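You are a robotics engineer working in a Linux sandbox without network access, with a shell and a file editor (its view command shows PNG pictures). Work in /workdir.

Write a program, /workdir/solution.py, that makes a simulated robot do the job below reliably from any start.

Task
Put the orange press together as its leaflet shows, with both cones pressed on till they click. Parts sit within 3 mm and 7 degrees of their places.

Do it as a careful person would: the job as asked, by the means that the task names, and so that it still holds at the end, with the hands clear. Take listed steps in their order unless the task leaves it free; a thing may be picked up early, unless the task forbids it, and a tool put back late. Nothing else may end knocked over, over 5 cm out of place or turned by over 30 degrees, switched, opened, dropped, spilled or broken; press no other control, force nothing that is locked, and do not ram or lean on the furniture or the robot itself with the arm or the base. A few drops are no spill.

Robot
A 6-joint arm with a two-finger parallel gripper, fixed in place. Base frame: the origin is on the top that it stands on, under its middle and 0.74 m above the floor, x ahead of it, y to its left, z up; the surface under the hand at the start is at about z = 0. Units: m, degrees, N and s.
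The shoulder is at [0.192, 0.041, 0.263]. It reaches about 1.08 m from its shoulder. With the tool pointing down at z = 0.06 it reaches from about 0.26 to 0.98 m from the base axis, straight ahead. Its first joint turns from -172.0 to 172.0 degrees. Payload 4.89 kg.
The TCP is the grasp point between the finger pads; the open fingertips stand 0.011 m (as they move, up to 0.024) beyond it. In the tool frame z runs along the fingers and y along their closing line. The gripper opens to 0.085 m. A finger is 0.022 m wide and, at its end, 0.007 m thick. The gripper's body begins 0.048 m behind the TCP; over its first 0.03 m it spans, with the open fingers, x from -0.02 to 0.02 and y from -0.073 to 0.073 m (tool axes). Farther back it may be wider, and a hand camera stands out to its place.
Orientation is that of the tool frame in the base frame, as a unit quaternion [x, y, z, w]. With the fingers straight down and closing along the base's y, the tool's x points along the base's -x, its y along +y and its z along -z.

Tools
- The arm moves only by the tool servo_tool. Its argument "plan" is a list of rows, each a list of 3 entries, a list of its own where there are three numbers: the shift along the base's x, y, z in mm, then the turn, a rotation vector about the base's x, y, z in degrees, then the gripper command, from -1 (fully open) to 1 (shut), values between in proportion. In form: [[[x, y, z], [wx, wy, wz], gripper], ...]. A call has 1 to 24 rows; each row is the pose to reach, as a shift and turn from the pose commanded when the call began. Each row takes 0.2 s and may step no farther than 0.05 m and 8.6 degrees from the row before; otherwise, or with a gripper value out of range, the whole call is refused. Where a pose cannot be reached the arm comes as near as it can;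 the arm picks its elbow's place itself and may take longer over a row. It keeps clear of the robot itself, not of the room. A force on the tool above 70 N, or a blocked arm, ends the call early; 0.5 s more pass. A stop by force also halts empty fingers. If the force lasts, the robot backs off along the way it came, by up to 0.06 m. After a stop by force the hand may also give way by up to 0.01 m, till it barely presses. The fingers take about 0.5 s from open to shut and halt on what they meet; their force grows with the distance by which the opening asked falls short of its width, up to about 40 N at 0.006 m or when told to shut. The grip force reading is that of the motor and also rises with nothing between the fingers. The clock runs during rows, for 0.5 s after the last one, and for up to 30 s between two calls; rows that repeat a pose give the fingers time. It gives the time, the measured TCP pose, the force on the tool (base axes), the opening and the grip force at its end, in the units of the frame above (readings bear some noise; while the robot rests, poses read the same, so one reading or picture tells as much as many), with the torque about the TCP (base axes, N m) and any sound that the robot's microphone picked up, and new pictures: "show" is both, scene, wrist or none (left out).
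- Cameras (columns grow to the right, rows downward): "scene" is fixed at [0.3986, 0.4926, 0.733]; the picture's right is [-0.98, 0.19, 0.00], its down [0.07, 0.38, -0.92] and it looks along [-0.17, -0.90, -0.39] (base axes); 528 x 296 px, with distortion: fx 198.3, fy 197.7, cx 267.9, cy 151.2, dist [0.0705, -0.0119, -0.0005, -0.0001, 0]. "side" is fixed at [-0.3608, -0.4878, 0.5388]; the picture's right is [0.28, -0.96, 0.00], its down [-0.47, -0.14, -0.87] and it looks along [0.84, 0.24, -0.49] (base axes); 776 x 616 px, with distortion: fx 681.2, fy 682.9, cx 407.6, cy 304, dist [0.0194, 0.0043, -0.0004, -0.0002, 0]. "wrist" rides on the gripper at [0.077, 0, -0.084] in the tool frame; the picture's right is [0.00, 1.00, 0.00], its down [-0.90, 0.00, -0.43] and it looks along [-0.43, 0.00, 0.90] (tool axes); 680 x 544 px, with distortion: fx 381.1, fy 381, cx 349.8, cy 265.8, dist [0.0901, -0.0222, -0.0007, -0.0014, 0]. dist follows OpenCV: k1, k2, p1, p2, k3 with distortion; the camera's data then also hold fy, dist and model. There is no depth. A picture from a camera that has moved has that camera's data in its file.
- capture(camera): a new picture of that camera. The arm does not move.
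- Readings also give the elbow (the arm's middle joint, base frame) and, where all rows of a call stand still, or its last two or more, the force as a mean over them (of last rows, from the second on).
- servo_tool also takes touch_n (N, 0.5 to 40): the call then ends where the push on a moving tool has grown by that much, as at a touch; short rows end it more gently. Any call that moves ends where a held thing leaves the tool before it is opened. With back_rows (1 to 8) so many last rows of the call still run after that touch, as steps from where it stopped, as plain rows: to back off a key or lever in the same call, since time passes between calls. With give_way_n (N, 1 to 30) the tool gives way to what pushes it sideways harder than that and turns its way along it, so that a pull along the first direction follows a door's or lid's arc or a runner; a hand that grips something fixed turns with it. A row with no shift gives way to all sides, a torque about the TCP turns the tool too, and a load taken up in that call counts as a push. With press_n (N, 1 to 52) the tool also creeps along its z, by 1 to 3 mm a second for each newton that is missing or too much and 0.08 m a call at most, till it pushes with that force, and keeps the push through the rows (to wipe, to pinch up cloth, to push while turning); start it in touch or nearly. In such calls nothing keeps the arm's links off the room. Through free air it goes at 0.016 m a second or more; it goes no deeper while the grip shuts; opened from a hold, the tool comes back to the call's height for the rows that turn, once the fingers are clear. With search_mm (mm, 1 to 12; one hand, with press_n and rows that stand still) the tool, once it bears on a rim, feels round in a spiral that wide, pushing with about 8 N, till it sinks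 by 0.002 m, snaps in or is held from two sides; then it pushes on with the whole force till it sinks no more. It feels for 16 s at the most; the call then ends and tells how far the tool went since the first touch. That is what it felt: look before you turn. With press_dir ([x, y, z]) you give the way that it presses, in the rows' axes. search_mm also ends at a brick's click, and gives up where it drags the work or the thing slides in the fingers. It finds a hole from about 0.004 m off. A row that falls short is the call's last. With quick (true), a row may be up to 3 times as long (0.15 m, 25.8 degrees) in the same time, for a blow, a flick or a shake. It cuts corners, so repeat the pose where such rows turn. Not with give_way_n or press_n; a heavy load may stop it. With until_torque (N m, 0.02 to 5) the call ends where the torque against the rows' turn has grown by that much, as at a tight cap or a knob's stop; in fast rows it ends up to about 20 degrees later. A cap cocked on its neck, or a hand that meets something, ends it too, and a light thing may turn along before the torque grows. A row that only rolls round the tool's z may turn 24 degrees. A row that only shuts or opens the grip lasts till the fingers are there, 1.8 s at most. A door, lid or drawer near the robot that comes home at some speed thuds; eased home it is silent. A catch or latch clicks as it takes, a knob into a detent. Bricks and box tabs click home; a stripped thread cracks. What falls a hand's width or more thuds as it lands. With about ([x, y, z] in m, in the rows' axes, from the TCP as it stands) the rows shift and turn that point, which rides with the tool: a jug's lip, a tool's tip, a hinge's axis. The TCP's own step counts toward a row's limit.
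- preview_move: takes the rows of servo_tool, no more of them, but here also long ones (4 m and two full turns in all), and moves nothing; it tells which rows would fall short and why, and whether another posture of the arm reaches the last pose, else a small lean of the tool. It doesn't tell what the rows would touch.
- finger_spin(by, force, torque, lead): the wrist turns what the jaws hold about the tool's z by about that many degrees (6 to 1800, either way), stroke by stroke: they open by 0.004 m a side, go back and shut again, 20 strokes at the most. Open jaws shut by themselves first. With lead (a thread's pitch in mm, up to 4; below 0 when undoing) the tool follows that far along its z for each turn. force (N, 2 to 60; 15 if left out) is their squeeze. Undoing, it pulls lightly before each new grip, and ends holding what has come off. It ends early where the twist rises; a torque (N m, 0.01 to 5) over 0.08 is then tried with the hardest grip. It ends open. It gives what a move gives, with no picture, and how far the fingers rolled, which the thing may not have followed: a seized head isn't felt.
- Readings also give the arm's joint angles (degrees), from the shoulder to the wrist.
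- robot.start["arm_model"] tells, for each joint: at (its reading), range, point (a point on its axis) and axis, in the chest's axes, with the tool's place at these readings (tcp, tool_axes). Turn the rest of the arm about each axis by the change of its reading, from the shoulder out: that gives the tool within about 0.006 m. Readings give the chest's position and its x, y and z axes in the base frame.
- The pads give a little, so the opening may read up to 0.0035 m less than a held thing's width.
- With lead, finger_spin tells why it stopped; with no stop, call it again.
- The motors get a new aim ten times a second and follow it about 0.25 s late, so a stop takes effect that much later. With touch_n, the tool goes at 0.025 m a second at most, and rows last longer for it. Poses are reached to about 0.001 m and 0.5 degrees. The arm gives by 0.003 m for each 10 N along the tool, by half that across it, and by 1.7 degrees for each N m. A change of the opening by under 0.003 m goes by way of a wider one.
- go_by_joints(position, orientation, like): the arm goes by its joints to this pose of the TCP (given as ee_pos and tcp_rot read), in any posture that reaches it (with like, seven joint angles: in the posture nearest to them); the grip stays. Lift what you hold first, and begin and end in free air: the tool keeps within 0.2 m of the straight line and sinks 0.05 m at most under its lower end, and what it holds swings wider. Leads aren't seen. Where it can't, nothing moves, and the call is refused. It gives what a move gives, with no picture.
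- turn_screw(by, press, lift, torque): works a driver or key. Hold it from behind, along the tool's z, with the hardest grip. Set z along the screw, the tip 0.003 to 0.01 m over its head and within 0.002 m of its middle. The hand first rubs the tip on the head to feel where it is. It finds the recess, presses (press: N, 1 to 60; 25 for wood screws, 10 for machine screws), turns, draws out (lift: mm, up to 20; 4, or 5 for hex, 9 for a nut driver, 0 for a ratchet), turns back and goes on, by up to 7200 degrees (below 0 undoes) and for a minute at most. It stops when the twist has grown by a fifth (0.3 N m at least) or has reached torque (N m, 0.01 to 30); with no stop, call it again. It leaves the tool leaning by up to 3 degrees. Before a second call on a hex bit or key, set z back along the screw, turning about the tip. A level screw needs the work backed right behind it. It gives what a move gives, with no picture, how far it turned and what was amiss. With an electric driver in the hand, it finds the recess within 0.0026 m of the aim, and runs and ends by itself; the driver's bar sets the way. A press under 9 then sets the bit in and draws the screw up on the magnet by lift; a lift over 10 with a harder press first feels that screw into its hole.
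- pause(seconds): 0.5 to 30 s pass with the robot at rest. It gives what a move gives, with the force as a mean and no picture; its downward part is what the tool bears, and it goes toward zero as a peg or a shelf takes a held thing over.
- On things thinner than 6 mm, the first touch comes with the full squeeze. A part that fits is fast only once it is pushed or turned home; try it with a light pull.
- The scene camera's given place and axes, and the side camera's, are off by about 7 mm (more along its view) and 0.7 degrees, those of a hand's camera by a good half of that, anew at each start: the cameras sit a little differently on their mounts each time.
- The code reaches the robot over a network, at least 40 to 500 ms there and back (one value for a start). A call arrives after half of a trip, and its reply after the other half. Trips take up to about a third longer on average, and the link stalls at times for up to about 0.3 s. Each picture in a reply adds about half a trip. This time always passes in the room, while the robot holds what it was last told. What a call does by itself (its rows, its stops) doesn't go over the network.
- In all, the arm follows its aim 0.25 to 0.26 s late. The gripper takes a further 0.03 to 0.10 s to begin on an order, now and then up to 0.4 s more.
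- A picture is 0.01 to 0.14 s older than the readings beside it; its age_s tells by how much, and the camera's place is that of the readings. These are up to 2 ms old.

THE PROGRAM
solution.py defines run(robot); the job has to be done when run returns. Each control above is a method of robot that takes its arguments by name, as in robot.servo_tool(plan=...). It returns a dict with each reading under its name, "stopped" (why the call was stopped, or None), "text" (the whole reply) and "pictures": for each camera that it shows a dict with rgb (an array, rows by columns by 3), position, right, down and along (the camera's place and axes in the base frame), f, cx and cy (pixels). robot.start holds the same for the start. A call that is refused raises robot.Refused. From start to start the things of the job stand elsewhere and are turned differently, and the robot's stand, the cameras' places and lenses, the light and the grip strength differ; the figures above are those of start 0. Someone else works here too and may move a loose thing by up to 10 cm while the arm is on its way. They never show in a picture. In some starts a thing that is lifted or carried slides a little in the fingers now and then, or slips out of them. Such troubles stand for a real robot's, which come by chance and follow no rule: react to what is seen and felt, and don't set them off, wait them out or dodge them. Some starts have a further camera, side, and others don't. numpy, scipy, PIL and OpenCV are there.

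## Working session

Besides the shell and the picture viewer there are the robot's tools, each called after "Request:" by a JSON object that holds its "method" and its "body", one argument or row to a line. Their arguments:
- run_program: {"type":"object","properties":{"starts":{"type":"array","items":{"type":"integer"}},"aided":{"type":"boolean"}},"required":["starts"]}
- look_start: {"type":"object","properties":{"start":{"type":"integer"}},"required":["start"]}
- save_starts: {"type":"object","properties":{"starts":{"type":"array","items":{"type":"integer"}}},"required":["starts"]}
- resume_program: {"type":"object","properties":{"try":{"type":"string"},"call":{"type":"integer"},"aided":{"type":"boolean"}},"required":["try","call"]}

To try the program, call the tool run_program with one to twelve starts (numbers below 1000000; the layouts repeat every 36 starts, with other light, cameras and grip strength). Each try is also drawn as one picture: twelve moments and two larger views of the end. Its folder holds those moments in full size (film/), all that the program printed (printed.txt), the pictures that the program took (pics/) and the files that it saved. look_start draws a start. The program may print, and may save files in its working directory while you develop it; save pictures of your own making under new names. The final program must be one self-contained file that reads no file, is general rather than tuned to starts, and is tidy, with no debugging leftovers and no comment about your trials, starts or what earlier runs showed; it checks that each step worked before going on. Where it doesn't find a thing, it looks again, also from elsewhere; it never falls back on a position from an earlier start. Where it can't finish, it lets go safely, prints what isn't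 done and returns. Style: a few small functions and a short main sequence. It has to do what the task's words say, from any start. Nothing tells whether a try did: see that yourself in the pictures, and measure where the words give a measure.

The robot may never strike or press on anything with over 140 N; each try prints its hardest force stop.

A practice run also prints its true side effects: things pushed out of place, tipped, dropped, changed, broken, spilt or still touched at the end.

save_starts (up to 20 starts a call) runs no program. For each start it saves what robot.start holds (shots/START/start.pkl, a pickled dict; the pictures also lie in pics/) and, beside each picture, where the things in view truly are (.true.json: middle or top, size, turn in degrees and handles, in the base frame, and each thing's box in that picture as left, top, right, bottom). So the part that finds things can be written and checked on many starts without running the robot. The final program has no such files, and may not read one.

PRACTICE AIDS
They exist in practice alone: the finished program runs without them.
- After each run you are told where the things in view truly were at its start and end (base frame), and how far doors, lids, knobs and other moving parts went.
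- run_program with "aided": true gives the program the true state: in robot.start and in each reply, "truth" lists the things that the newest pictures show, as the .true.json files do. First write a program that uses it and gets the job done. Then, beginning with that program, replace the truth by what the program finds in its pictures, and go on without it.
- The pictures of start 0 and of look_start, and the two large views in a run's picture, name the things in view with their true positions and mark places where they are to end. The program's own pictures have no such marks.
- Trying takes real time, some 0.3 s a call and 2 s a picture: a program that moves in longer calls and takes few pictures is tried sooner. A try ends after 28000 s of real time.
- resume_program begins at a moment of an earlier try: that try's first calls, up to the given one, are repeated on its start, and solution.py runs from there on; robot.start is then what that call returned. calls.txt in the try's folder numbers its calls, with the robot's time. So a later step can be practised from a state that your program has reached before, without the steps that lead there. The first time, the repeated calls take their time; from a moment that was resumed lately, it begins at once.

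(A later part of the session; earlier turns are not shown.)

```bash
cd /workdir; ls; wc -l src/*; cat src/a_head.py src/b_arm.py
```

```text
__pycache__
a.png
both.sh
build.sh
data
dev.py
devrun.py
dims.py
dv.py
fits.pkl
geo.py
hough.py
i1.pkl
i2.pkl
lib0.py
o1.txt
o2.txt
old
p0.png
pics
press.py
runs
sheet.py
shots
solution.py
src
start0
t.py
t1.py
t2.py
t3.py
t4.py
t5.py
tab.py
tab.txt
   67 src/a_head.py
  211 src/b_arm.py
   99 src/c_shape.py
   42 src/d_parts.py
  113 src/e_view.py
   68 src/f_fit.py
  112 src/g_find.py
   77 src/h_grasp.py
  225 src/i_job.py
 1014 total
"""Puts the orange press together, guided by the wrist camera.

Lengths are in mm and angles in degrees. A pose is a 4 x 4 matrix. A part's own frame has its origin
in the middle of its underside and z along its axis.
"""
from dataclasses import dataclass
from functools import cached_property, reduce
from itertools import product
from operator import add

import cv2
import numpy as np
from scipy.spatial.transform import Rotation


class Failed(Exception):
    """A step did not work."""


# ---------------------------------------------------------------- poses

def pose(at=(0, 0, 0), turn=(0, 0, 0)):
    """Pose(s) from a position and a rotation vector."""
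    at, turn = np.broadcast_arrays(np.asarray(at, float), np.asarray(turn, float))
    out = np.zeros(at.shape[:-1] + (4, 4))
    out[..., :3, :3] = Rotation.from_rotvec(turn.reshape(-1, 3), degrees=True).as_matrix().reshape(at.shape + (3,))
    out[..., :3, 3], out[..., 3, 3] = at, 1
    return out


def spin(angle):
    return pose(turn=np.multiply.outer(angle, (0, 0, 1)))


def shifted(frame, by):
    return pose(by) @ frame


def rotvec(frame):
    return Rotation.from_matrix(frame[..., :3, :3]).as_rotvec(degrees=True)


def apply(frame, points):
    return points @ np.swapaxes(frame[..., :3, :3], -1, -2) + frame[..., None, :3, 3]


def norm(vectors):
    return np.linalg.norm(vectors, axis=-1)


def unit(vectors):
    return vectors / np.maximum(norm(vectors), 1e-9)[..., None]


def bearing(vectors):
    return np.degrees(np.arctan2(vectors[..., 1], vectors[..., 0]))


def wrap(angle, period=360):
    return (angle + period / 2) % period - period / 2


def tilt(frame):
    return np.degrees(np.arccos(np.clip(np.abs(frame[..., 2, 2]), 0, 1)))


inv = np.linalg.inv


# ---------------------------------------------------------------- the arm's reach and the room it needs

SHOULDER = np.array([60., 0, 263])
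UP = np.array([0., 0, 1])
DOWN = pose(turn=(0, 180, 0))
CAMERA_AT = np.array([77., 0, -84])
CAMERA_PITCH = 25.5
OPEN = 85.


def pointing(heading, lean, at=(0, 0, 0)):
    """A tool pose whose camera faces along heading, with the fingers leaning that way from straight down."""
    return pose(at) @ spin(heading) @ pose(turn=np.multiply.outer(lean, (0, -1, 0))) @ DOWN


def azimuth(point):
    return bearing(point - SHOULDER)


def fingertip(width):
    """How far the fingertips stand beyond the TCP at this opening."""
    return min(24., np.sqrt(57 ** 2 - (width / 2 - 5.4) ** 2) - 32.3)


def posture(tools):
    """For tool poses: points along the forearm and wrist, the shoulder-to-wrist span and the last joint's angle."""
    along = tools[..., :3, 2]
    wrist = tools[..., :3, 3] - 242 * along
    first = np.radians(azimuth(wrist)) - np.arcsin(np.clip(133 / norm((wrist - SHOULDER)[..., :2]), 0, 1))
    out = np.stack([np.cos(first), np.sin(first), 0 * first], -1)
    left = np.cross(UP, out)
    link = unit(np.cross(along, left))
    knee = wrist - 100 * link
    reach = knee - 133 * left - SHOULDER
    span = norm(reach)
    rise = np.arctan2(reach[..., 2], (reach * out).sum(-1))
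    rise = rise + np.arccos(np.clip((425 ** 2 + span ** 2 - 392 ** 2) / (850 * span), -1, 1))
    elbow = 425 * (np.cos(rise)[..., None] * out + np.sin(rise)[..., None] * UP)
    forearm = [SHOULDER + elbow + (reach - elbow) * k for k in np.linspace(0, 1, 9)]
    roll = np.degrees(np.arctan2((tools[..., :3, 1] * link).sum(-1), -(tools[..., :3, 0] * link).sum(-1)))
    return np.stack(forearm + [knee - 65 * left, knee, wrist], -2), span, -roll


def reachable(tools):
    points, span, roll = posture(tools)
    return (span > 180) & (span < 808) & (np.abs(roll) < 170) & (points[..., -4:, 2].max(-1) < 595)


def hand_balls(width):
    """Balls (x, y, z, radius) that cover the hand, in the tool frame."""
    tip, side = fingertip(width), width / 2
    finger = [(x, side + 3.5, tip - back, 3.5) for x in (-7.5, 0, 7.5) for back in (3.5, 12)]
    finger += [(x, side + 6, tip - 26, 6) for x in (-5, 5)] + [(0, side + 10, tip - 44, 14), (0, side / 2 + 32, -60, 20)]
    body = [(0, 0, -80, 40), (0, 0, -130, 42), (0, 0, -185, 42), (78, 0, -95, 27), (-45, 0, -110, 25)]
    return np.array(finger + [(x, -y, z, r) for x, y, z, r in finger] + body)


def gaps(centres, radii, posts):
    """The least gap between balls and the robot's stand or upright cylinders (x, y, radius, top)."""
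    beyond = np.stack([centres[..., 0] - 158, np.abs(centres[..., 1]) - 225, centres[..., 2] - 95], -1)
    gap = norm(np.maximum(beyond, 0))
    for x, y, radius, top in posts:
        beyond = np.stack([norm(centres[..., :2] - (x, y)) - radius, centres[..., 2] - top], -1)
        gap = np.minimum(gap, norm(np.maximum(beyond, 0)) + np.minimum(beyond.max(-1), 0))
    return (gap - radii).min(-1)


def clearance(tools, width, posts, load=None):
    """The least gap that the arm, the hand and its load keep at these tool poses."""
    balls = hand_balls(width) if load is None else np.vstack([hand_balls(width), load])
    centres, arm = apply(tools, balls[:, :3]), posture(tools)[0]
    bulky = balls[:, 3] > 10
    table = np.minimum((centres[..., 2] - balls[:, 3])[..., bulky].min(-1), arm[..., 2].min(-1) - 45) - 8
    trunk = gaps(centres, balls[:, 3], list(posts) + [(*SHOULDER[:2], 85, 340)])
    return np.minimum(np.minimum(table, trunk), gaps(arm, 42, posts))


def to_polar(tool):
    """Azimuth, radius, height, yaw from the radial direction, and the lean in radial axes."""
    angle = azimuth(tool[:3, 3])
    local = spin(-angle) @ tool
    axis = np.cross(-UP, local[:3, 2])
    lean = unit(axis) * np.degrees(np.arctan2(norm(axis), -local[2, 2]))
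    roll = posture(tool)[2]
    yaw = roll + wrap(bearing(-(pose(turn=-lean) @ local)[:3, 0]) - roll)
    return np.array([angle, norm((tool[:3, 3] - SHOULDER)[:2]), tool[2, 3], yaw, *lean[:2]])


def from_polar(polar):
    angle, radius, height, yaw, lean_x, lean_y = np.moveaxis(polar, -1, 0)
    out = pose(np.stack([radius, 0 * radius, height], -1), np.stack([lean_x, lean_y, 0 * yaw], -1))
    return pose(SHOULDER * (1, 1, 0)) @ spin(angle) @ out @ spin(yaw) @ DOWN


def raised(polar, height):
    """The polar pose lifted to this height, and drawn in or out as far as the arm needs for that."""
    options = np.tile(polar, (41, 1))
    options[:, 2] = max(polar[2], height)
    options[:, 1] += np.arange(41) * (-6 if polar[1] > 500 else 6)
    return options[np.argmax(reachable(from_polar(options)))]


def route(start, goal, height, stride):
    """Tool poses, a row apart, that lead up to the height, around the base and down to the goal."""
    a, b = to_polar(start), to_polar(goal)
    corners = [a, raised(a, height), raised(b, height), b]
    path = []
    for p, q in zip(corners, corners[1:]):
        fine = from_polar(np.linspace(p, q, 21))
        steps = inv(fine[:-1]) @ fine[1:]
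        rows = int(np.ceil(20 * max(norm(steps[:, :3, 3]).max() / stride, norm(rotvec(steps)).max() / 7.5) - 1e-3))
        path += list(np.linspace(p, q, rows + 1)[1:])
    return from_polar(np.array(path or [b]))


def safest_route(start, goal, width, posts, load=None):
    """The lowest route that keeps well clear of everything."""
    def cost(height):
        path = route(start, goal, height, 10)
        tight = np.clip(30 - clearance(path, width, posts, load), 0, None)
        return (tight ** 2).sum() + 300 * (~reachable(path)).sum() + 0.2 * len(path)

    return route(start, goal, min(range(0, 346, 15), key=cost), 40 if load is None else 25)


def viewpoints(target, heading, posts, incline=35, distance=200):
    """Free tool poses from which the camera sees the target, those most like the wished-for one first."""
    wish = np.array([azimuth(target) + heading, incline, distance])
    change = np.array(list(product(range(-90, 91, 15), range(-30, 31, 10), (0, 40, 80, 130))), float)
    head, incl, dist = (wish + change).T
    tools = pointing(head, incl + 8 - CAMERA_PITCH)
    eyes = target - dist[:, None] * pointing(head, incl)[:, :3, 2]
    tools[:, :3, 3] = eyes - tools[:, :3, :3] @ CAMERA_AT
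    others = [p for p in posts if norm(target[:2] - p[:2]) > 25]
    sight = gaps(target + np.linspace(0.15, 1, 12)[:, None] * (eyes - target)[:, None], 0, others)
    cost = np.abs(change) @ (0.5, 1, 0.25) + 2 * np.clip(25 - sight, 0, 40) + 0.5 * np.clip(240 - posture(tools)[1], 0, None)
    cost += 10 * np.clip(30 - clearance(tools, OPEN, posts), 0, None)
    order = np.argsort(cost)
    return tools[order[reachable(tools[order])]]


# ---------------------------------------------------------------- moving

class Arm:
    def __init__(self, robot):
        self.robot, self.reply = robot, robot.start
        self.opening, self.heard = OPEN, ''

    @property
    def tool(self):
        turn = Rotation.from_quat(self.reply['tcp_rot']).as_rotvec(degrees=True)
        return pose(1000 * np.array(self.reply['ee_pos']), turn)

    @property
    def width(self):
        return 1000 * self.reply['width']

    def rows(self, path):
        now, grip = self.tool, float(np.clip(1 - 2 * self.opening / OPEN, -1, 1))
        return [[(p[:3, 3] - now[:3, 3]).round(3).tolist(), rotvec(p @ inv(now)).round(3).tolist(), grip] for p in path]

    def can_follow(self, path):
        some = np.unique(np.linspace(0, len(path) - 1, 24).round().astype(int))
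        return 'would fall short' not in self.robot.preview_move(plan=self.rows(np.array(path)[some]))

    def follow(self, path, **options):
        """Runs through the poses; returns why it stopped early, if it did."""
        for first in range(0, len(path), 20):
            piece = path[first:first + 20]
            self.reply = self.robot.servo_tool(plan=self.rows(piece), **options)
            self.heard += str(self.reply.get('heard') or '')
            miss = inv(self.tool) @ piece[-1]
            if self.reply['stopped']:
                return self.reply['stopped']
            if 'press_n' not in options and (norm(miss[:3, 3]) > 9 or norm(rotvec(miss)) > 3):
                return 'out of reach'
        return None

    def move(self, path):
        stopped = self.follow(path)
        if stopped:
            raise Failed(f'the arm stopped on its way: {stopped}')

    def straight(self, goal, stride=20.):
        """Poses that lead the TCP straight to the goal."""
        now = self.tool
        shift, turn = goal[:3, 3] - now[:3, 3], rotvec(goal @ inv(now))
        count = int(max(norm(shift) / stride, norm(turn) / 5)) + 1
        share = np.arange(1, count + 1)[:, None] / count
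        return pose(now[:3, 3] + share * shift, share * turn) @ pose(turn=rotvec(now))

    def feel(self, goal, stride, force):
        """Goes straight to the goal unless something is touched first; returns whether it was."""
        return self.follow(self.straight(goal, stride), touch_n=force) is not None

    def settle(self, goal):
        """Goes to a pose nearby and corrects what is left over."""
        for _ in range(4):
            self.move(self.straight(goal))
            if norm((self.tool - goal)[:2, 3]) < 0.35:
                break

    def grip(self, opening):
        self.opening = opening
        self.follow([self.tool])

    def picture(self):
        self.follow([self.tool] * 2, show='wrist')
        return self.reply['pictures']['wrist']
```

```bash
cd /workdir; cat src/h_grasp.py src/i_job.py; cat build.sh devrun.py dev.py
```

```text
# ---------------------------------------------------------------- grasps

@dataclass
class Grip:
    height: float       # of the fingertips on the part
    width: float
    opening: float
    offset: float = 0   # from the part's axis, along the closing line
    step: float = 15    # between the yaws at which it can be taken


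GRIPS = {JUG: Grip(47, 26.5, 50), SPINDLE: Grip(69.5, 11, 40, step=90), DISC: Grip(5.5, 36, 62),
         BASKET: Grip(29, 3.2, 22, offset=71.8), SWEEPER: Grip(17.5, 28, 50), SMALL: Grip(4, 41.5, 62),
         LARGE: Grip(2.5, 57.7, 80), COVER: Grip(72, 25, 50)}


def seat(part, motor):
    return motor @ pose(UP * part.seat)


def placings(part, motor, held):
    """Tool poses that seat the part, held at this pose in the tool frame, and how awkward each is."""
    tools = seat(part, motor) @ spin(np.arange(0, 360, part.period or 15)) @ inv(held)[..., None, :, :]
    return tools, awkwardness(tools)


def awkwardness(tools):
    """A cost that is low where the camera is on the robot's side of the hand and the arm is well within its reach."""
    span = posture(tools)[1]
    yaw = wrap(bearing(tools[..., :3, 1]) - 90 - azimuth(tools[..., :3, 3]))
    return (yaw / 30) ** 2 + 0.3 * np.clip(235 - span, 0, None) + 0.2 * np.clip(span - 790, 0, None) + 1000 * ~reachable(tools)


def grasps(part, frame, motor, posts):
    """Tool poses that take the part, the best first."""
    grip = GRIPS[part]
    leans = (0, 10, 20, 25, 30, 35, 40, -10, -20, -30)
    yaw, lean, side = np.array(list(product(np.arange(0, 360, grip.step), leans, {-grip.offset, grip.offset}))).T
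    tips = np.c_[np.clip(lean / 5, -6, 6), side, grip.height + 11 * np.abs(np.sin(np.radians(lean)))]
    local = spin(yaw) @ pointing(0, lean, tips) @ pose(-UP * fingertip(grip.width))
    tools = frame @ local
    room = np.minimum(clearance(tools, grip.opening, posts), clearance(hover(part, tools), grip.opening, posts))
    corners = np.array([(x, y * (grip.width / 2 + 7), fingertip(grip.width)) for x in (-11, 11) for y in (-1, 1)])
    cost = awkwardness(tools) + placings(part, motor, inv(local))[1].min(-1) + 0.6 * np.abs(lean)
    cost += 2 * np.clip(18 - room, 0, None) + 1000 * (room < 2) + 1000 * ~reachable(hover(part, tools))
    cost += 5 * np.clip(2 - apply(tools, corners)[..., 2].min(-1), 0, None)
    order = np.argsort(cost)
    print('   grasp', yaw[order[0]], lean[order[0]], 'room', room[order[0]].round(1), 'cost', cost[order[0]].round(1))  # DEV
    return tools[order[cost[order] < 1000]]


def hover(part, tools):
    """The tool drawn back until its fingertips are clear of the part."""
    return tools @ pose(-UP * (part.height - GRIPS[part].height + 20))


def load_balls(part, held):
    """Balls that stand for the held part, in the tool frame."""
    ring = spin(np.arange(0, 360, 30))[:, :3, 0] * (part.radius - 8)
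    points = [ring + 8 * UP, ring + UP * min(part.height - 8, 64), [(0, 0, 8), (97 * (part is JUG), 0, 27)]]
    return np.c_[apply(held, np.vstack(points)), np.full(26, 8)]


def in_hand(part, view, held):
    """The part's pose in the tool frame, starting from where it is believed to be, and how well that fits."""
    frame, pivot = view.tool @ held, view.tool @ pose(UP * 18)
    round_ = np.array([1, 1, 1, 1, 1, part.period > 0])
    firm = np.array([1, 0.5, 1, 1.5, 2, 2]) * (round_ | (part is BASKET))
    loose = np.array([5, 1, 5, 8 if part is BASKET else 2, 8, 4]) * (round_ | (part is BASKET))
    fits = [refine(part.shape, [view], frame, pivot, firm),
            refine(part.shape, [view], frame, pivot, loose, start=search(part.shape, [view], frame, pivot, loose))]
    scores = [agreement(part.shape, [view], fit) for fit in fits]
    for f, q in zip(fits, scores): d = inv(pivot) @ f @ inv(frame) @ pivot; print('   in hand', d[:3, 3].round(1), rotvec(d).round(1), round(q, 2))  # DEV
    best = int(scores[1] > scores[0] + 0.03)
    return inv(view.tool) @ fits[best], scores[best]


# ---------------------------------------------------------------- the job

class Job:
    def __init__(self, robot):
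        self.arm, self.lens = Arm(robot), np.zeros(7)
        self.at = {}            # where the motor and the loose parts are
        self.done = []          # the parts that are in place
        self.holder = []        # the spindle's holder, as a post
        self.held = None        # (part, its pose in the tool frame, the pose it was taken from)

    # -- looking

    def posts(self, but=None):
        placed = {part: seat(part, self.at[MOTOR]) for part in self.done}
        return self.holder + [p for part, frame in {**self.at, **placed}.items() if part is not but for p in post(part, frame)]

    def press(self):
        """The motor with what is on it so far, as one part."""
        top = [part for part in [MOTOR] + self.done if part in (MOTOR, JUG, DISC, BASKET)][-1]
        shape = reduce(add, [part.shape.moved(pose(UP * part.seat)) for part in [MOTOR] + self.done])
        return Part('motor', 74, top.seat + top.height, 0, 360, top.patch[:3] + (top.patch[3] + top.seat,), shape)

    def way_to(self, goal):
        load = load_balls(*self.held[:2]) if self.held else None
        return safest_route(self.arm.tool, goal, max(self.arm.width, self.arm.opening), self.posts(), load)

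    def view(self):
        picture = self.arm.picture()
        return View(picture, self.arm.tool, self.arm.width, self.lens)

    def look(self, target, heading, incline=35, distance=200):
        self.arm.opening = OPEN
        for goal in viewpoints(target, heading, self.posts(), incline, distance)[:30:3]:
            path = self.way_to(goal)
            if self.arm.can_follow(path):
                self.arm.move(path)
                break
        return self.view()

    def scan(self, turn=0):
        """Views of the whole work area, from two rings of places high over it."""
        angles = np.arange(-85, 66, 30) + turn
        angles = angles if azimuth(self.arm.tool[:3, 3]) < -10 else angles[::-1]
        self.arm.opening, views = OPEN, []
        for radius, height, lean, ring in ((424, 290, -20, angles), (500, 320, 22, angles[::-1])):
            for angle in ring:
                self.arm.follow(self.way_to(from_polar(np.array([angle, radius, height, 0, 0, -lean]))))
                views.append(self.view())
        return views

    def survey(self):
        """Finds the motor, corrects the camera on it, and finds the other parts."""
        views = self.scan()
        self.at[MOTOR] = spot(MOTOR, views, [])
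        if self.at[MOTOR] is None:
            self.search_for(MOTOR)
        self.calibrate()
        for part in (BASKET, DISC, SMALL, COVER, SWEEPER, SPINDLE, JUG, LARGE):
            frame = spot(part, views, self.posts(), self.at[MOTOR][:3, 3], 700)
            if frame is not None:
                self.at[part] = frame

    def calibrate(self):
        for _ in range(3):
            target = apply(self.at[MOTOR], 70 * UP[None])[0]
            views = [self.look(target, *how) for how in ((-80, 25), (-30, 50, 280), (0, 15), (80, 25))]
            frame = spot(MOTOR, views[-1:], [], target, 140)
            if frame is None:
                self.search_for(MOTOR)
                continue
            frame = shifted(frame, -UP * frame[2, 3])
            for reaches in ((14, 14, 10, 8, 6, 4), (6, 4, 3, 2, 2)):
                frame = best_yaw(MOTOR, views, frame)
                frame = refine(MOTOR.shape, views, frame, pose(frame[:3, 3]), (8, 8, 0, 0, 0, 5), reaches=reaches,
                               lens_spread=(4, 4, 10, 0.5, 0.5, 0.5, 0.3))
            self.at[MOTOR] = frame
            print('lens', self.lens.round(2), frame[:3, 3].round(1), bearing(frame[:3, 0]).round(1), [round(agreement(MOTOR.shape, [view], frame), 2) for view in views])  # DEV
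            if min(agreement(MOTOR.shape, [view], frame) for view in views) > SURE:
                return
            self.lens[:] = 0
        raise Failed('the camera could not be checked against the motor')

    def search_for(self, part):
        """Looks for a part that isn't where it was: around that place, then everywhere."""
        last, model = self.at.pop(part, None) if part is not MOTOR else self.at[part], self.press() if part is MOTOR else part
        posts = [] if part is MOTOR else self.posts()
        frame = None
        if last is not None:
            views = [self.look(last[:3, 3] * (1, 1, 0) + 40 * UP, heading, 25, 330) for heading in (-30, 30)]
            frame = spot(model, views, posts, last[:3, 3], 250)
        for turn in (15, -12):
            if frame is None:
                frame = spot(model, self.scan(turn), posts)
        if frame is None:
            raise Failed(f'the {part.name} was not found')
        self.at[part] = frame

    def measure(self, part):
        """Two close views that agree on where a part on the table is."""
        for _ in range(3):
            if part not in self.at:
                self.search_for(part)
            views = [self.look(middle(part, self.at[part])[:3, 3], -40)]
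            frame = spot(part, views, self.posts(but=part), self.at[part][:3, 3], 130)
            if frame is not None:
                self.at[part] = frame
                views.append(self.look(middle(part, frame)[:3, 3], 40))
                frame, _ = locate(part, views, frame, play(part))
                print('  measured', frame[:3, 3].round(1), round(tilt(frame), 1), bearing(frame[:3, 0]).round(1), [round(quality(part, [v], frame), 2) for v in views])  # DEV
                if min(quality(part, [view], frame) for view in views) > LIKELY:
                    self.at[part] = frame
                    return views
            self.search_for(part)
        raise Failed(f'the {part.name} could not be measured')

    # -- handling

    def pick(self, part, views):
        """Takes the measured part and lifts it."""
        arm, grip, frame = self.arm, GRIPS[part], self.at[part]
        arm.opening = grip.opening
        for tool in grasps(part, frame, self.at[MOTOR], self.posts(but=part))[:24:2]:
            path = self.way_to(hover(part, tool))
            if arm.can_follow([*path, tool]):
                break
        else:
            raise Failed(f'the {part.name} is out of reach')
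        arm.move(path)
        close = self.view()
        print('  hover', round(agreement(part.shape, [close], frame), 2))  # DEV
        if agreement(part.shape, [close], frame) < 0.15:
            raise Failed(f'the {part.name} has moved')
        better = refine(part.shape, views + [close], frame, pose(middle(part, frame)[:3, 3]), np.array(play(part)) / 3)
        print('  refit', (better - frame)[:3, 3].round(1), round(tilt(better), 1))  # DEV
        tool, frame = better @ inv(frame) @ tool, better
        arm.settle(hover(part, tool))
        arm.feel(tool, 2.5, 6)
        print('  at grasp', (inv(tool) @ arm.tool)[:3, 3].round(1), arm.reply['stopped'])  # DEV
        if norm((arm.tool - tool)[:3, 3]) < 5:
            arm.grip(0)
        print('  width', arm.width)  # DEV
        if arm.opening or not -2.5 < arm.width - grip.width < 2.5:
            arm.grip(grip.opening)
            arm.move(arm.straight(hover(part, tool)))
            raise Failed(f'the {part.name} was not gripped')
        self.held = part, squeezed(part, inv(arm.tool) @ frame), frame
        del self.at[part]
        if part is SPINDLE and not self.holder:
            self.holder = [(*frame[:2, 3], 13, frame[2, 3] + 24)]
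        arm.move(arm.straight(shifted(arm.tool, UP * (45 if part is SPINDLE else 25)), 6))

    def over_seat(self, gap):
        part, held, _ = self.held
        tools, costs = placings(part, self.at[MOTOR], held)
        costs = costs + norm(rotvec(tools @ inv(self.arm.tool))) * (gap < 25)
        top = max(p.seat + p.height for p in [MOTOR] + self.done)
        tool = tools[np.argmin(costs)]
        return shifted(tool, UP * (top - part.seat + gap)), tool

    def place(self):
        """Carries the held part over the press and lowers it home."""
        arm, part = self.arm, self.held[0]
        arm.move(self.way_to(self.over_seat(28)[0]))
        for attempt in range(3):
            view = self.view()
            held, fit = in_hand(part, view, self.held[1])
            self.held = part, held, self.held[2]
            print('  press seen', round(agreement(self.press().shape, [view], self.at[MOTOR], [(part.shape, view.tool @ held)]), 2))  # DEV
            above, tool = self.over_seat(8)
            arm.settle(above)
            arm.heard = ''
            touched = arm.feel(shifted(tool, -4 * UP), 1.2, 6)
            print('  lowered', (arm.tool - tool)[:3, 3].round(1), touched, arm.heard, arm.width)  # DEV
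            if part in (SMALL, LARGE) and 'snap' not in arm.heard and (arm.tool - tool)[2, 3] < 6:
                arm.feel(shifted(arm.tool, -10 * UP), 0.7, 18)
                print('  pressed', (arm.tool - tool)[:3, 3].round(1), touched, arm.heard, arm.width)  # DEV
            if touched and (arm.tool - tool)[2, 3] < (12 if part is SPINDLE else 5):
                return self.release()
            arm.move(arm.straight(self.over_seat(20)[0], 6))
        raise Failed(f'the {part.name} did not go in')

    def release(self):
        part, held, _ = self.held
        self.at[part], self.held = self.arm.tool @ held, None
        self.arm.grip(GRIPS[part].opening)
        self.arm.move(self.arm.straight(shifted(hover(part, self.arm.tool), 10 * UP), 10))

    def check(self, part):
        """Looks at the press; returns whether the part sits in its place."""
        target = middle(part, seat(part, self.at[MOTOR]))[:3, 3]
        views = [self.look(target, heading) for heading in (-40, 40)]
        press, motor = self.press(), self.at[MOTOR]
        new = refine(press.shape, views, motor, pose(motor[:3, 3]), (1, 1, 0, 0, 0, 1), [(part.shape, seat(part, motor))])
        print('  press', (new - motor)[:3, 3].round(1), rotvec(new @ inv(motor))[2].round(1), round(agreement(press.shape, views, new, [(part.shape, seat(part, motor))]), 2))  # DEV
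        frame, fit = locate(part, views, seat(part, motor), (2, 2, 4, 3, 3, 3), [(press.shape, motor)])
        miss = inv(seat(part, motor)) @ frame
        print('  check', miss[:3, 3].round(1), round(tilt(miss), 1), wrap(bearing(miss[:3, 0]), part.period or 1e-9).round(1), round(fit, 2))  # DEV
        return True


def squeezed(part, held):
    """Where the closing fingers leave a part that stood at this pose in the tool frame."""
    grip = GRIPS[part]
    contact = apply(held, UP[None] * (grip.height + 5))[0]
    pivot = pose(contact)
    if grip.offset:
        return shifted(held, (0, np.sign(contact[1]) * grip.offset - contact[1], 0))
    level = np.degrees(np.cross(held[:3, 2], unit(held[:3, 2] * (1, 0, 1))))
    held = shifted(pivot @ pose(turn=level) @ inv(pivot) @ held, (0, -contact[1], 0))
    return held @ spin(-wrap(np.degrees(np.arctan2(held[1, 1], held[1, 0])), 90) * -1) if part is SPINDLE else held


def run(robot):
    job = Job(robot)
    job.survey()
    for part in PARTS:
        print('==', part.name, job.arm.reply['time'])  # DEV
        robot.tag = part.name  # DEV
        job.pick(part, job.measure(part))
        job.place()
        job.check(part)
        del job.at[part]
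        job.done.append(part)
#!/bin/bash
cd /workdir && cat src/*.py > press.py
import sys; sys.path.insert(0,'/workdir')
import os; os.environ['OMP_NUM_THREADS']=os.environ['OPENBLAS_NUM_THREADS']='1'
import dev, press, numpy as np, traceback, time
def run(robot):
    so=sys.stdout; sys.stdout=open('out.txt','w',buffering=1); np.set_printoptions(suppress=True,linewidth=200); t=time.time()
    try: press.run(dev.Log(robot))
    except Exception: traceback.print_exc(file=sys.stdout); print(traceback.format_exc().splitlines()[-1],file=so)
    print('real',round(time.time()-t),'cpu',round(time.process_time()))
"""Development helpers: logging wrapper and loaders."""
import os, pickle, json, glob, time
import numpy as np, cv2
NAMES={'press motor':'motor','juice jug':'jug','drive spindle':'spindle','pulp disc':'disc','strainer basket':'basket','pulp sweeper':'sweeper','small cone':'small','large cone':'large','dust cover':'cover'}
def truth(start):
    T={}
    for f in glob.glob(f'/workdir/shots/{start%36}/pics/*.true.json'):
        for t in json.load(open(f))['things']:
            if t['name'] in NAMES: T[NAMES[t['name']]]=t
    return T
def which(robot):
    p=np.array(robot.start['ee_pos']); j=robot.start['pictures']['scene']['position']
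    return p,j
class Log:
    def __init__(s,robot,dir='log'):
        s.r=robot; s.start=robot.start; s.Refused=robot.Refused; s.dir=dir; os.makedirs(dir,exist_ok=True); s.n=0; s.tag=''
        s.f=open(dir+'/calls.pkl','wb'); s.keep('start',{},robot.start)
    def keep(s,name,k,rep):
        r={a:b for a,b in rep.items() if a!='pictures'}; r['pictures']={}
        p=(rep.get('pictures') or {}).get('wrist')
        if p is not None:
            cv2.imwrite(f'{s.dir}/v{s.n:03d}.png',p['rgb'][:,:,::-1]); r['pictures']['wrist']={a:b for a,b in p.items() if a!='rgb'}
        pickle.dump((s.n,name,k,r,s.tag),s.f); s.f.flush(); s.n+=1
    def __getattr__(s,name):
        f=getattr(s.r,name)
        def g(**k):
            rep=f(**k); s.keep(name,k,rep); return rep
        return g
def calls(dir):
    out=[]
    with open(dir+'/calls.pkl','rb') as f:
        while True:
            try: out.append(pickle.load(f))
            except EOFError: break
    return out
def shots(dir):
    out=[]
    for n,name,k,r,tag in calls(dir):
        if 'wrist' in r['pictures']:
            r['pictures']['wrist']['rgb']=cv2.imread(f'{dir}/v{n:03d}.png')[:,:,::-1].copy(); r['n']=n; r['tag']=tag; out.append(r)
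    return out
```

```bash
cd /workdir; cat src/c_shape.py src/d_parts.py src/e_view.py
```

```text
# ---------------------------------------------------------------- shapes

SMOOTH, CREASE, GLASS = range(3)


class Shape:
    """Edge samples (point, tangent, the normals of the two faces), their kinds, and the solids that hide them."""

    def __init__(self, edges, kinds, sections=(), boxes=()):
        self.edges, self.kinds, self.sections, self.boxes = edges, kinds, list(sections), list(boxes)

    def __add__(self, other):
        return Shape(np.vstack([self.edges, other.edges]), np.r_[self.kinds, other.kinds],
                     self.sections + other.sections, self.boxes + other.boxes)

    def moved(self, frame):
        edges = self.edges @ frame[:3, :3].T
        edges[:, 0] += frame[:3, 3]
        return Shape(edges, self.kinds, [s + (0, frame[2, 3]) for s in self.sections],
                     [(frame @ centre, half) for centre, half in self.boxes])

    def ring_of(self, count):
        return reduce(add, [self.moved(spin(360 * k / count)) for k in range(count)])

    @cached_property
    def section(self):
        cut = np.zeros((1000, 320), np.uint8)
        for outline in self.sections:
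            cv2.fillPoly(cut, [np.round(4 * outline).astype(np.int32)], 1)
        return cv2.erode(np.pad(cut[1:-1], ((1, 1), (0, 0))), np.ones((5, 5), np.uint8))

    def hides(self, points, eye):
        rays = unit(eye - points)
        steps = np.arange(1.5, 170, 1.3, dtype=np.float32)
        x, y, z = points.T[..., None].astype(np.float32) + rays.T[..., None].astype(np.float32) * steps
        hit = cv2.remap(self.section, 4 * np.sqrt(x * x + y * y), 4 * z, cv2.INTER_NEAREST).any(1)
        for centre, half in self.boxes:
            start, way = apply(inv(centre), points), rays @ centre[:3, :3] + 1e-9
            a, b = (half - 0.3 - start) / way, (0.3 - half - start) / way
            hit |= np.maximum(np.minimum(a, b).max(1), 0) < np.maximum(a, b).min(1)
        return hit

    def outline(self, eye):
        """The edges seen from the eye: points, outward normals of their sight planes, weights, and which are glass."""
        rays = eye - self.edges[:, 0]
        one, two = np.einsum('nk,nfk->fn', rays, self.edges[:, 2:])
        keep = (one * two < 0) | (self.kinds == GLASS) | ((self.kinds == CREASE) & (one > 0))
        (points, tangents, *faces), kinds, rays = self.edges[keep].transpose(1, 0, 2), self.kinds[keep], unit(rays[keep])
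        across = np.cross(tangents, rays)
        outward = np.cross(rays, np.cross(sum(faces), rays))
        normals = np.where((kinds == SMOOTH)[:, None], outward, across * np.sign((across * outward).sum(1) + 1e-9)[:, None])
        weights = np.where((one * two < 0)[keep], 1, 0.4) * norm(across)
        seen = ~self.hides(points, eye)
        return points[seen], unit(normals[seen]), weights[seen], kinds[seen] == GLASS


def lathe(*profile, glass=False):
    """A body of revolution from its (radius, height) corners, listed up the outside."""
    corners = np.array(profile, float)
    ways = unit(np.diff(corners, axis=0))
    faces = np.c_[ways[:, 1], 0 * ways[:, 0], -ways[:, 0]]
    edges, kinds = [], []

    def sweep(samples, count, kind):
        turns = spin(np.arange(count) * 360 / count)[:, :3, :3]
        edges.append(np.einsum('aij,snj->sani', turns, np.array(samples, float)).reshape(-1, 4, 3))
        kinds.append(np.full(len(edges[-1]), kind))

    for (r, z), before, after in zip(corners[1:], faces, faces[1:]):
        kind = SMOOTH if before @ after > 0.935 else GLASS if glass else CREASE
        sweep([[(r, 0, z), (0, 1, 0), before, after]], int(np.clip(2.5 * r, 16, 90)), kind)
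    for a, b, way, face in zip(corners, corners[1:], ways, faces):
        if abs(way[1]) > 0.05:
            count = int(norm(b - a) / 2.5) + 1
            sides = [spin(angle)[:3, :3] @ face for angle in (-3, 3)]
            sweep([[(r, 0, z), (way[0], 0, way[1]), *sides] for r, z in np.linspace(a, b, 2 * count + 1)[1::2]], 60, SMOOTH)
    return Shape(np.vstack(edges), np.concatenate(kinds), [] if glass else [corners])


def bar(x0, x1, half_width, z0, z1):
    """A box along x."""
    centre, half = np.array([x0 + x1, 0, z0 + z1]) / 2, np.array([x1 - x0, 2 * half_width, z1 - z0]) / 2
    edges = []
    for axis, s, t in product(range(3), (-1, 1), (-1, 1)):
        along, one, two = np.roll(np.eye(3), -axis, 0) * [[1], [s], [t]]
        for k in np.linspace(-1, 1, 2 * round(half[axis] / 1.25) + 1)[1::2]:
            edges.append([centre + half * (k * along + one + two), along, one, two])
    return Shape(np.array(edges), np.full(len(edges), CREASE), boxes=[(pose(centre), half)] * int(z1 > z0))


def pipe(radius, *path):
    """A round bar through (x, z) points."""
    pieces = []
    for a, b in zip(np.array(path, float), np.array(path[1:], float)):
        straight = lathe((radius, 0), (radius, norm(b - a)), glass=True)
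        pieces.append(straight.moved(pose((a[0], 0, a[1]), (0, 90 - bearing(b - a), 0))))
    return reduce(add, pieces)


# ---------------------------------------------------------------- the parts

@dataclass(eq=False)
class Part:
    name: str
    radius: float
    height: float
    seat: float         # height of its underside in the finished press
    period: float       # the turn after which it looks the same; 0 if it is round
    patch: tuple        # a colour, the radii of a ring that has it and of one that hasn't, and their height
    shape: Shape


MOTOR = Part('motor', 71, 80, 0, 360, ('dark', 35, 72, 80),
             lathe((0, 0), (70.8, 0), (70.8, 17), (66.3, 67.8), (56.2, 67.8), (56.2, 80), (0, 80))
             + lathe((0, 5.7), (70.9, 5.7), (70.9, 13.9), (0, 13.9), glass=True)
             + bar(-7.5, 7.5, 7.5, 80, 80) + bar(55, 65.7, 8.8, 67.8, 73.5))
JUG = Part('jug', 72, 72, 68, 360, ('pale', 40, 0, 16),
           lathe((58, 0), (64.2, 0), (64.8, 16.2), (18.1, 16.2), (18.1, 44.2), (13.6, 44.2), (13.6, 66), (10.3, 66), (10.3, 0))
           + lathe((64.8, 16.2), (71.1, 72), (67.2, 72), (61.4, 16.2), (50, 16.2), glass=True)
           + pipe(5.5, (68, 63), (90.5, 63), (99, 57), (99, 34), (90.5, 24.7), (66, 24.7)))
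SPINDLE = Part('spindle', 13, 96, 68, 90, ('dark', 2, 28, 60),
               lathe((0, 12), (8.3, 12), (8.3, 67.5), (4.4, 67.5), (4.4, 93), (3, 96), (0, 96)) + bar(-5.5, 5.5, 5.5, 67.5, 80))
DISC = Part('pulp disc', 58, 21, 112, 30, ('green', 17, 0, 15),
            lathe((53.1, 0), (58.3, 0), (58.3, 3), (53.1, 3), (53.1, 0))
            + lathe((18.6, 0), (18.6, 20.8), (14.1, 20.8), (14.1, 0)) + bar(17, 54, 4.5, 0, 3).ring_of(12))
BASKET = Part('basket', 74, 39, 117, 0, ('orange', 66, 0, 27),
              lathe((55, 0), (59, 0), (64, 23.2), (73.9, 23.2), (73.9, 38.2), (69.8, 38.2), (69.8, 26.5), (62.7, 26.5),
                    (55.5, 3.2), (55, 3.2)) + lathe((27, 3.2), (19.8, 3.2), (19.8, 0), (27, 0)))
SWEEPER = Part('sweeper', 52, 26, 124, 90, ('dark', 8, 60, 20),
               lathe((0, 12.3), (14, 12.3), (14, 26.3), (0, 26.3)) + bar(-6, 6, 6, 26.3, 26.3)
               + (bar(13, 30, 2.4, 11.3, 16.4) + bar(24.2, 52.2, 2, 0, 15.1)).ring_of(4))
SMALL = Part('small cone', 29, 41, 151, 0, ('yellow', 14, 0, 14),
             lathe((0, 0), (29.2, 0), (29.2, 2.3), (21.1, 2.3), (21.1, 14.6), (17.3, 24), (11.9, 32), (6.6, 38), (3, 40.8), (0, 41.5)))
LARGE = Part('large cone', 29, 51, 154, 0, ('white', 14, 42, 22),
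             lathe((0, 0), (29.2, 0), (29.2, 13.7), (25.8, 22), (20.1, 33), (12.4, 43), (7.4, 48.2), (3, 50.4), (0, 51)))
COVER = Part('cover', 69, 89, 144, 0, ('orange', 4, 28, 80),
             lathe((0, 69), (12.4, 69), (12.4, 86.4), (10.9, 89), (0, 89))
             + lathe((60, 0), (68.8, 0), (68.8, 39.8), (47, 68.1), (13, 68.1), glass=True))
PARTS = [JUG, SPINDLE, DISC, BASKET, SWEEPER, SMALL, LARGE, COVER]


# ---------------------------------------------------------------- pictures

def sample(image, pixels):
    flat = pixels.reshape(-1, 2).astype(np.float32)
    padded = np.pad(flat, ((0, -len(flat) % 512), (0, 0))).reshape(-1, 512, 2)
    values = cv2.remap(image, padded, None, cv2.INTER_LINEAR)
    return values.reshape((-1,) + image.shape[2:])[:len(flat)].reshape(pixels.shape[:-1] + image.shape[2:])


def blur(image, sigma):
    return cv2.GaussianBlur(image, (0, 0), sigma)


class View:
    """An undistorted wrist picture. lens is the camera's error: shift (3), turn (3) and focal length in per cent."""

    def __init__(self, picture, tool, width, lens):
        self.tool, self.lens, self.fields = tool, lens, {}
        axes = Rotation.from_matrix(np.array([picture['right'], picture['down'], picture['along']]).T)
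        self.mount = pose(1000 * np.array(picture['position']), axes.as_rotvec(degrees=True))
        self.focal = np.array([picture['f'], picture.get('fy', picture['f'])])
        self.centre = np.array([picture['cx'], picture['cy']])
        matrix = np.vstack([np.c_[np.diag(self.focal), self.centre], UP])
        rgb = np.asarray(picture['rgb'], np.float32)
        maps = cv2.initUndistortRectifyMap(matrix, np.array(picture['dist'], float), None, matrix, rgb.shape[1::-1], cv2.CV_32F)
        rgb = cv2.remap(rgb, *maps, cv2.INTER_CUBIC, borderMode=cv2.BORDER_REPLICATE)
        self.free = cv2.remap(np.ones(rgb.shape[:2], np.float32), *maps, cv2.INTER_NEAREST)
        self.mask_hand(width)
        self.free = cv2.erode(self.free, np.ones((7, 7), np.uint8), borderValue=0)
        grey = np.median(rgb[::4, ::4][self.free[::4, ::4] > 0], axis=0) + 1
        self.image = blur(np.maximum(rgb, 0) / grey + 0.12, 0.7)

    def mask_hand(self, width):
        tip, side = fingertip(width), width / 2
        blocks = [[(side, tip), (side + 7.5, tip), (side + 8, tip - 20), (side, tip - 38), (side + 14, tip - 38)],
                  [(side - 3, tip - 38), (side + 17, tip - 38), (72, -55), (5, -55)], [(0, -46), (72, -55), (0, -55)]]
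        for (block, half), sign in product(zip(blocks, (11.5, 18, 20)), (-1, 1)):
            corners = np.array([(x, sign * y, z) for y, z in block for x in (-half, half)])
            hull = cv2.convexHull(self.project(apply(self.tool, corners)).astype(np.int32))
            cv2.fillConvexPoly(self.free, hull, 0)

    def camera(self, lens=None):
        lens = self.lens if lens is None else lens
        return self.mount @ pose(lens[:3], lens[3:6])

    def project(self, points, frame=np.eye(4), lens=None):
        lens = self.lens if lens is None else lens
        seen = apply(inv(self.camera(lens)) @ frame, points)
        return seen[..., :2] / np.maximum(seen[..., 2:], 1) * self.focal * (1 + lens[6] / 100) + self.centre

    def edges(self, shape, frame, blockers=()):
        """The shape's visible edges: points in its frame, normals in the picture, weights, and which are glass."""
        local = inv(frame) @ self.camera()
        points, normals, weights, glass = shape.outline(local[:3, 3])
        keep = sample(self.free, self.project(points, frame)) > 0.99
        for other, place in blockers:
            keep &= ~other.hides(apply(inv(place) @ frame, points), (inv(place) @ self.camera())[:3, 3])
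        return points[keep], unit(normals[keep] @ local[:3, :2]), weights[keep], glass[keep]

    def field(self, sigma):
        """Edge directions as doubled-angle vectors, spread over sigma pixels."""
        if 0 not in self.fields:
            dx, dy = (cv2.Sobel(np.log(self.image), -1, *order) / 8 for order in ((1, 0), (0, 1)))
            tensor = blur(np.dstack([(dx * dx - dy * dy).mean(2), 2 * (dx * dy).mean(2)]), 0.8)
            strength, angle = np.sqrt(norm(tensor)), np.arctan2(tensor[..., 1], tensor[..., 0]) / 2
            ridge = cv2.Canny(*[(strength * 1e4 * f(angle)).astype(np.int16) for f in (np.cos, np.sin)], 40, 60, L2gradient=True)
            self.fields[0] = unit(tensor) * ((ridge > 0) * self.free * strength / (strength + 0.015))[..., None]
        if sigma not in self.fields:
            spread = blur(self.fields[0], sigma) * 2.5 * sigma
            self.fields[sigma] = (spread / np.maximum(norm(spread), 1)[..., None]).astype(np.float32)
        return self.fields[sigma]

    @cached_property
    def colours(self):
        red, green, blue = np.moveaxis(np.log(self.image), -1, 0)
        warm, vivid, light = red - green, green - blue, (red + green + blue) / 3
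        plain = (np.abs(warm) < 0.22) & (vivid < 0.5)
        masks = dict(dark=plain & (light < -0.5), pale=plain & (light > -0.4), white=plain & (light > 0),
                     green=(warm < -0.25) & (vivid > 0.5), orange=(warm > 0.3) & (vivid > 0.4),
                     yellow=(np.abs(warm - 0.08) < 0.2) & (vivid > 0.7))
        return {name: mask.astype(np.uint8) for name, mask in masks.items()}

    def tinted(self, part, frames):
        """How far the part's patch has its colour and differs from what is around it, and the share in sight."""
        colour, inner, outer, height = part.patch
        circle = spin(np.arange(0, 360, 45))[:, :3, 0]
        patch, around = (self.project(circle * radius + UP * height, frames) for radius in (inner, outer))
        free = sample(self.free, patch)
        tint = (sample(self.colours[colour], patch) * free).sum(-1) / (free.sum(-1) + 0.01)
        if outer:
            contrast = norm(np.log((sample(self.image, around) + 1e-3) / (np.median(sample(self.image, patch), -2, keepdims=True) + 1e-3)))
            tint = tint * np.clip(1.4 * np.clip(contrast / (0.2 if colour == 'white' else 0.7), 0, 1).mean(-1) - 0.3, 0, 1)
        return tint, free.mean(-1)

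    def match(self, pixels, normals, sigma):
        """How well edges with these normals lie at these pixels, from -1 to 1."""
        x, y = np.moveaxis(normals, -1, 0)
        values = sample(self.field(sigma), pixels)
        return values[..., 0] * (x * x - y * y) + values[..., 1] * 2 * x * y

    def nearest_edges(self, pixels, normals, reach):
        """Offsets along the normals to the best edges within reach, and their strengths."""
        along = np.arange(-reach - 1, reach + 1.1, 0.5)
        line = pixels[:, None] + along[:, None] * normals[:, None]
        profile = sum(sample(self.image, line + k * normals[:, None, ::-1] * (1, -1)) for k in (-1, 0, 1)) / 3
        slope = norm(profile[:, 2:] - profile[:, :-2]) / profile.mean((1, 2))[:, None].clip(0.1)
        a, b, c = slope[:, :-2], slope[:, 1:-1], slope[:, 2:]
        peaks = b * ((b >= a) & (b > c))
        best = np.arange(len(b)), np.argmax(np.sqrt(peaks) * np.exp(-(along[2:-2] / reach) ** 2), 1)
        fine = np.clip((a - c)[best] / np.minimum((a - 2 * b + c)[best], -1e-9), -1, 1)
        return along[2:-2][best[1]] + fine / 4, peaks[best]
```

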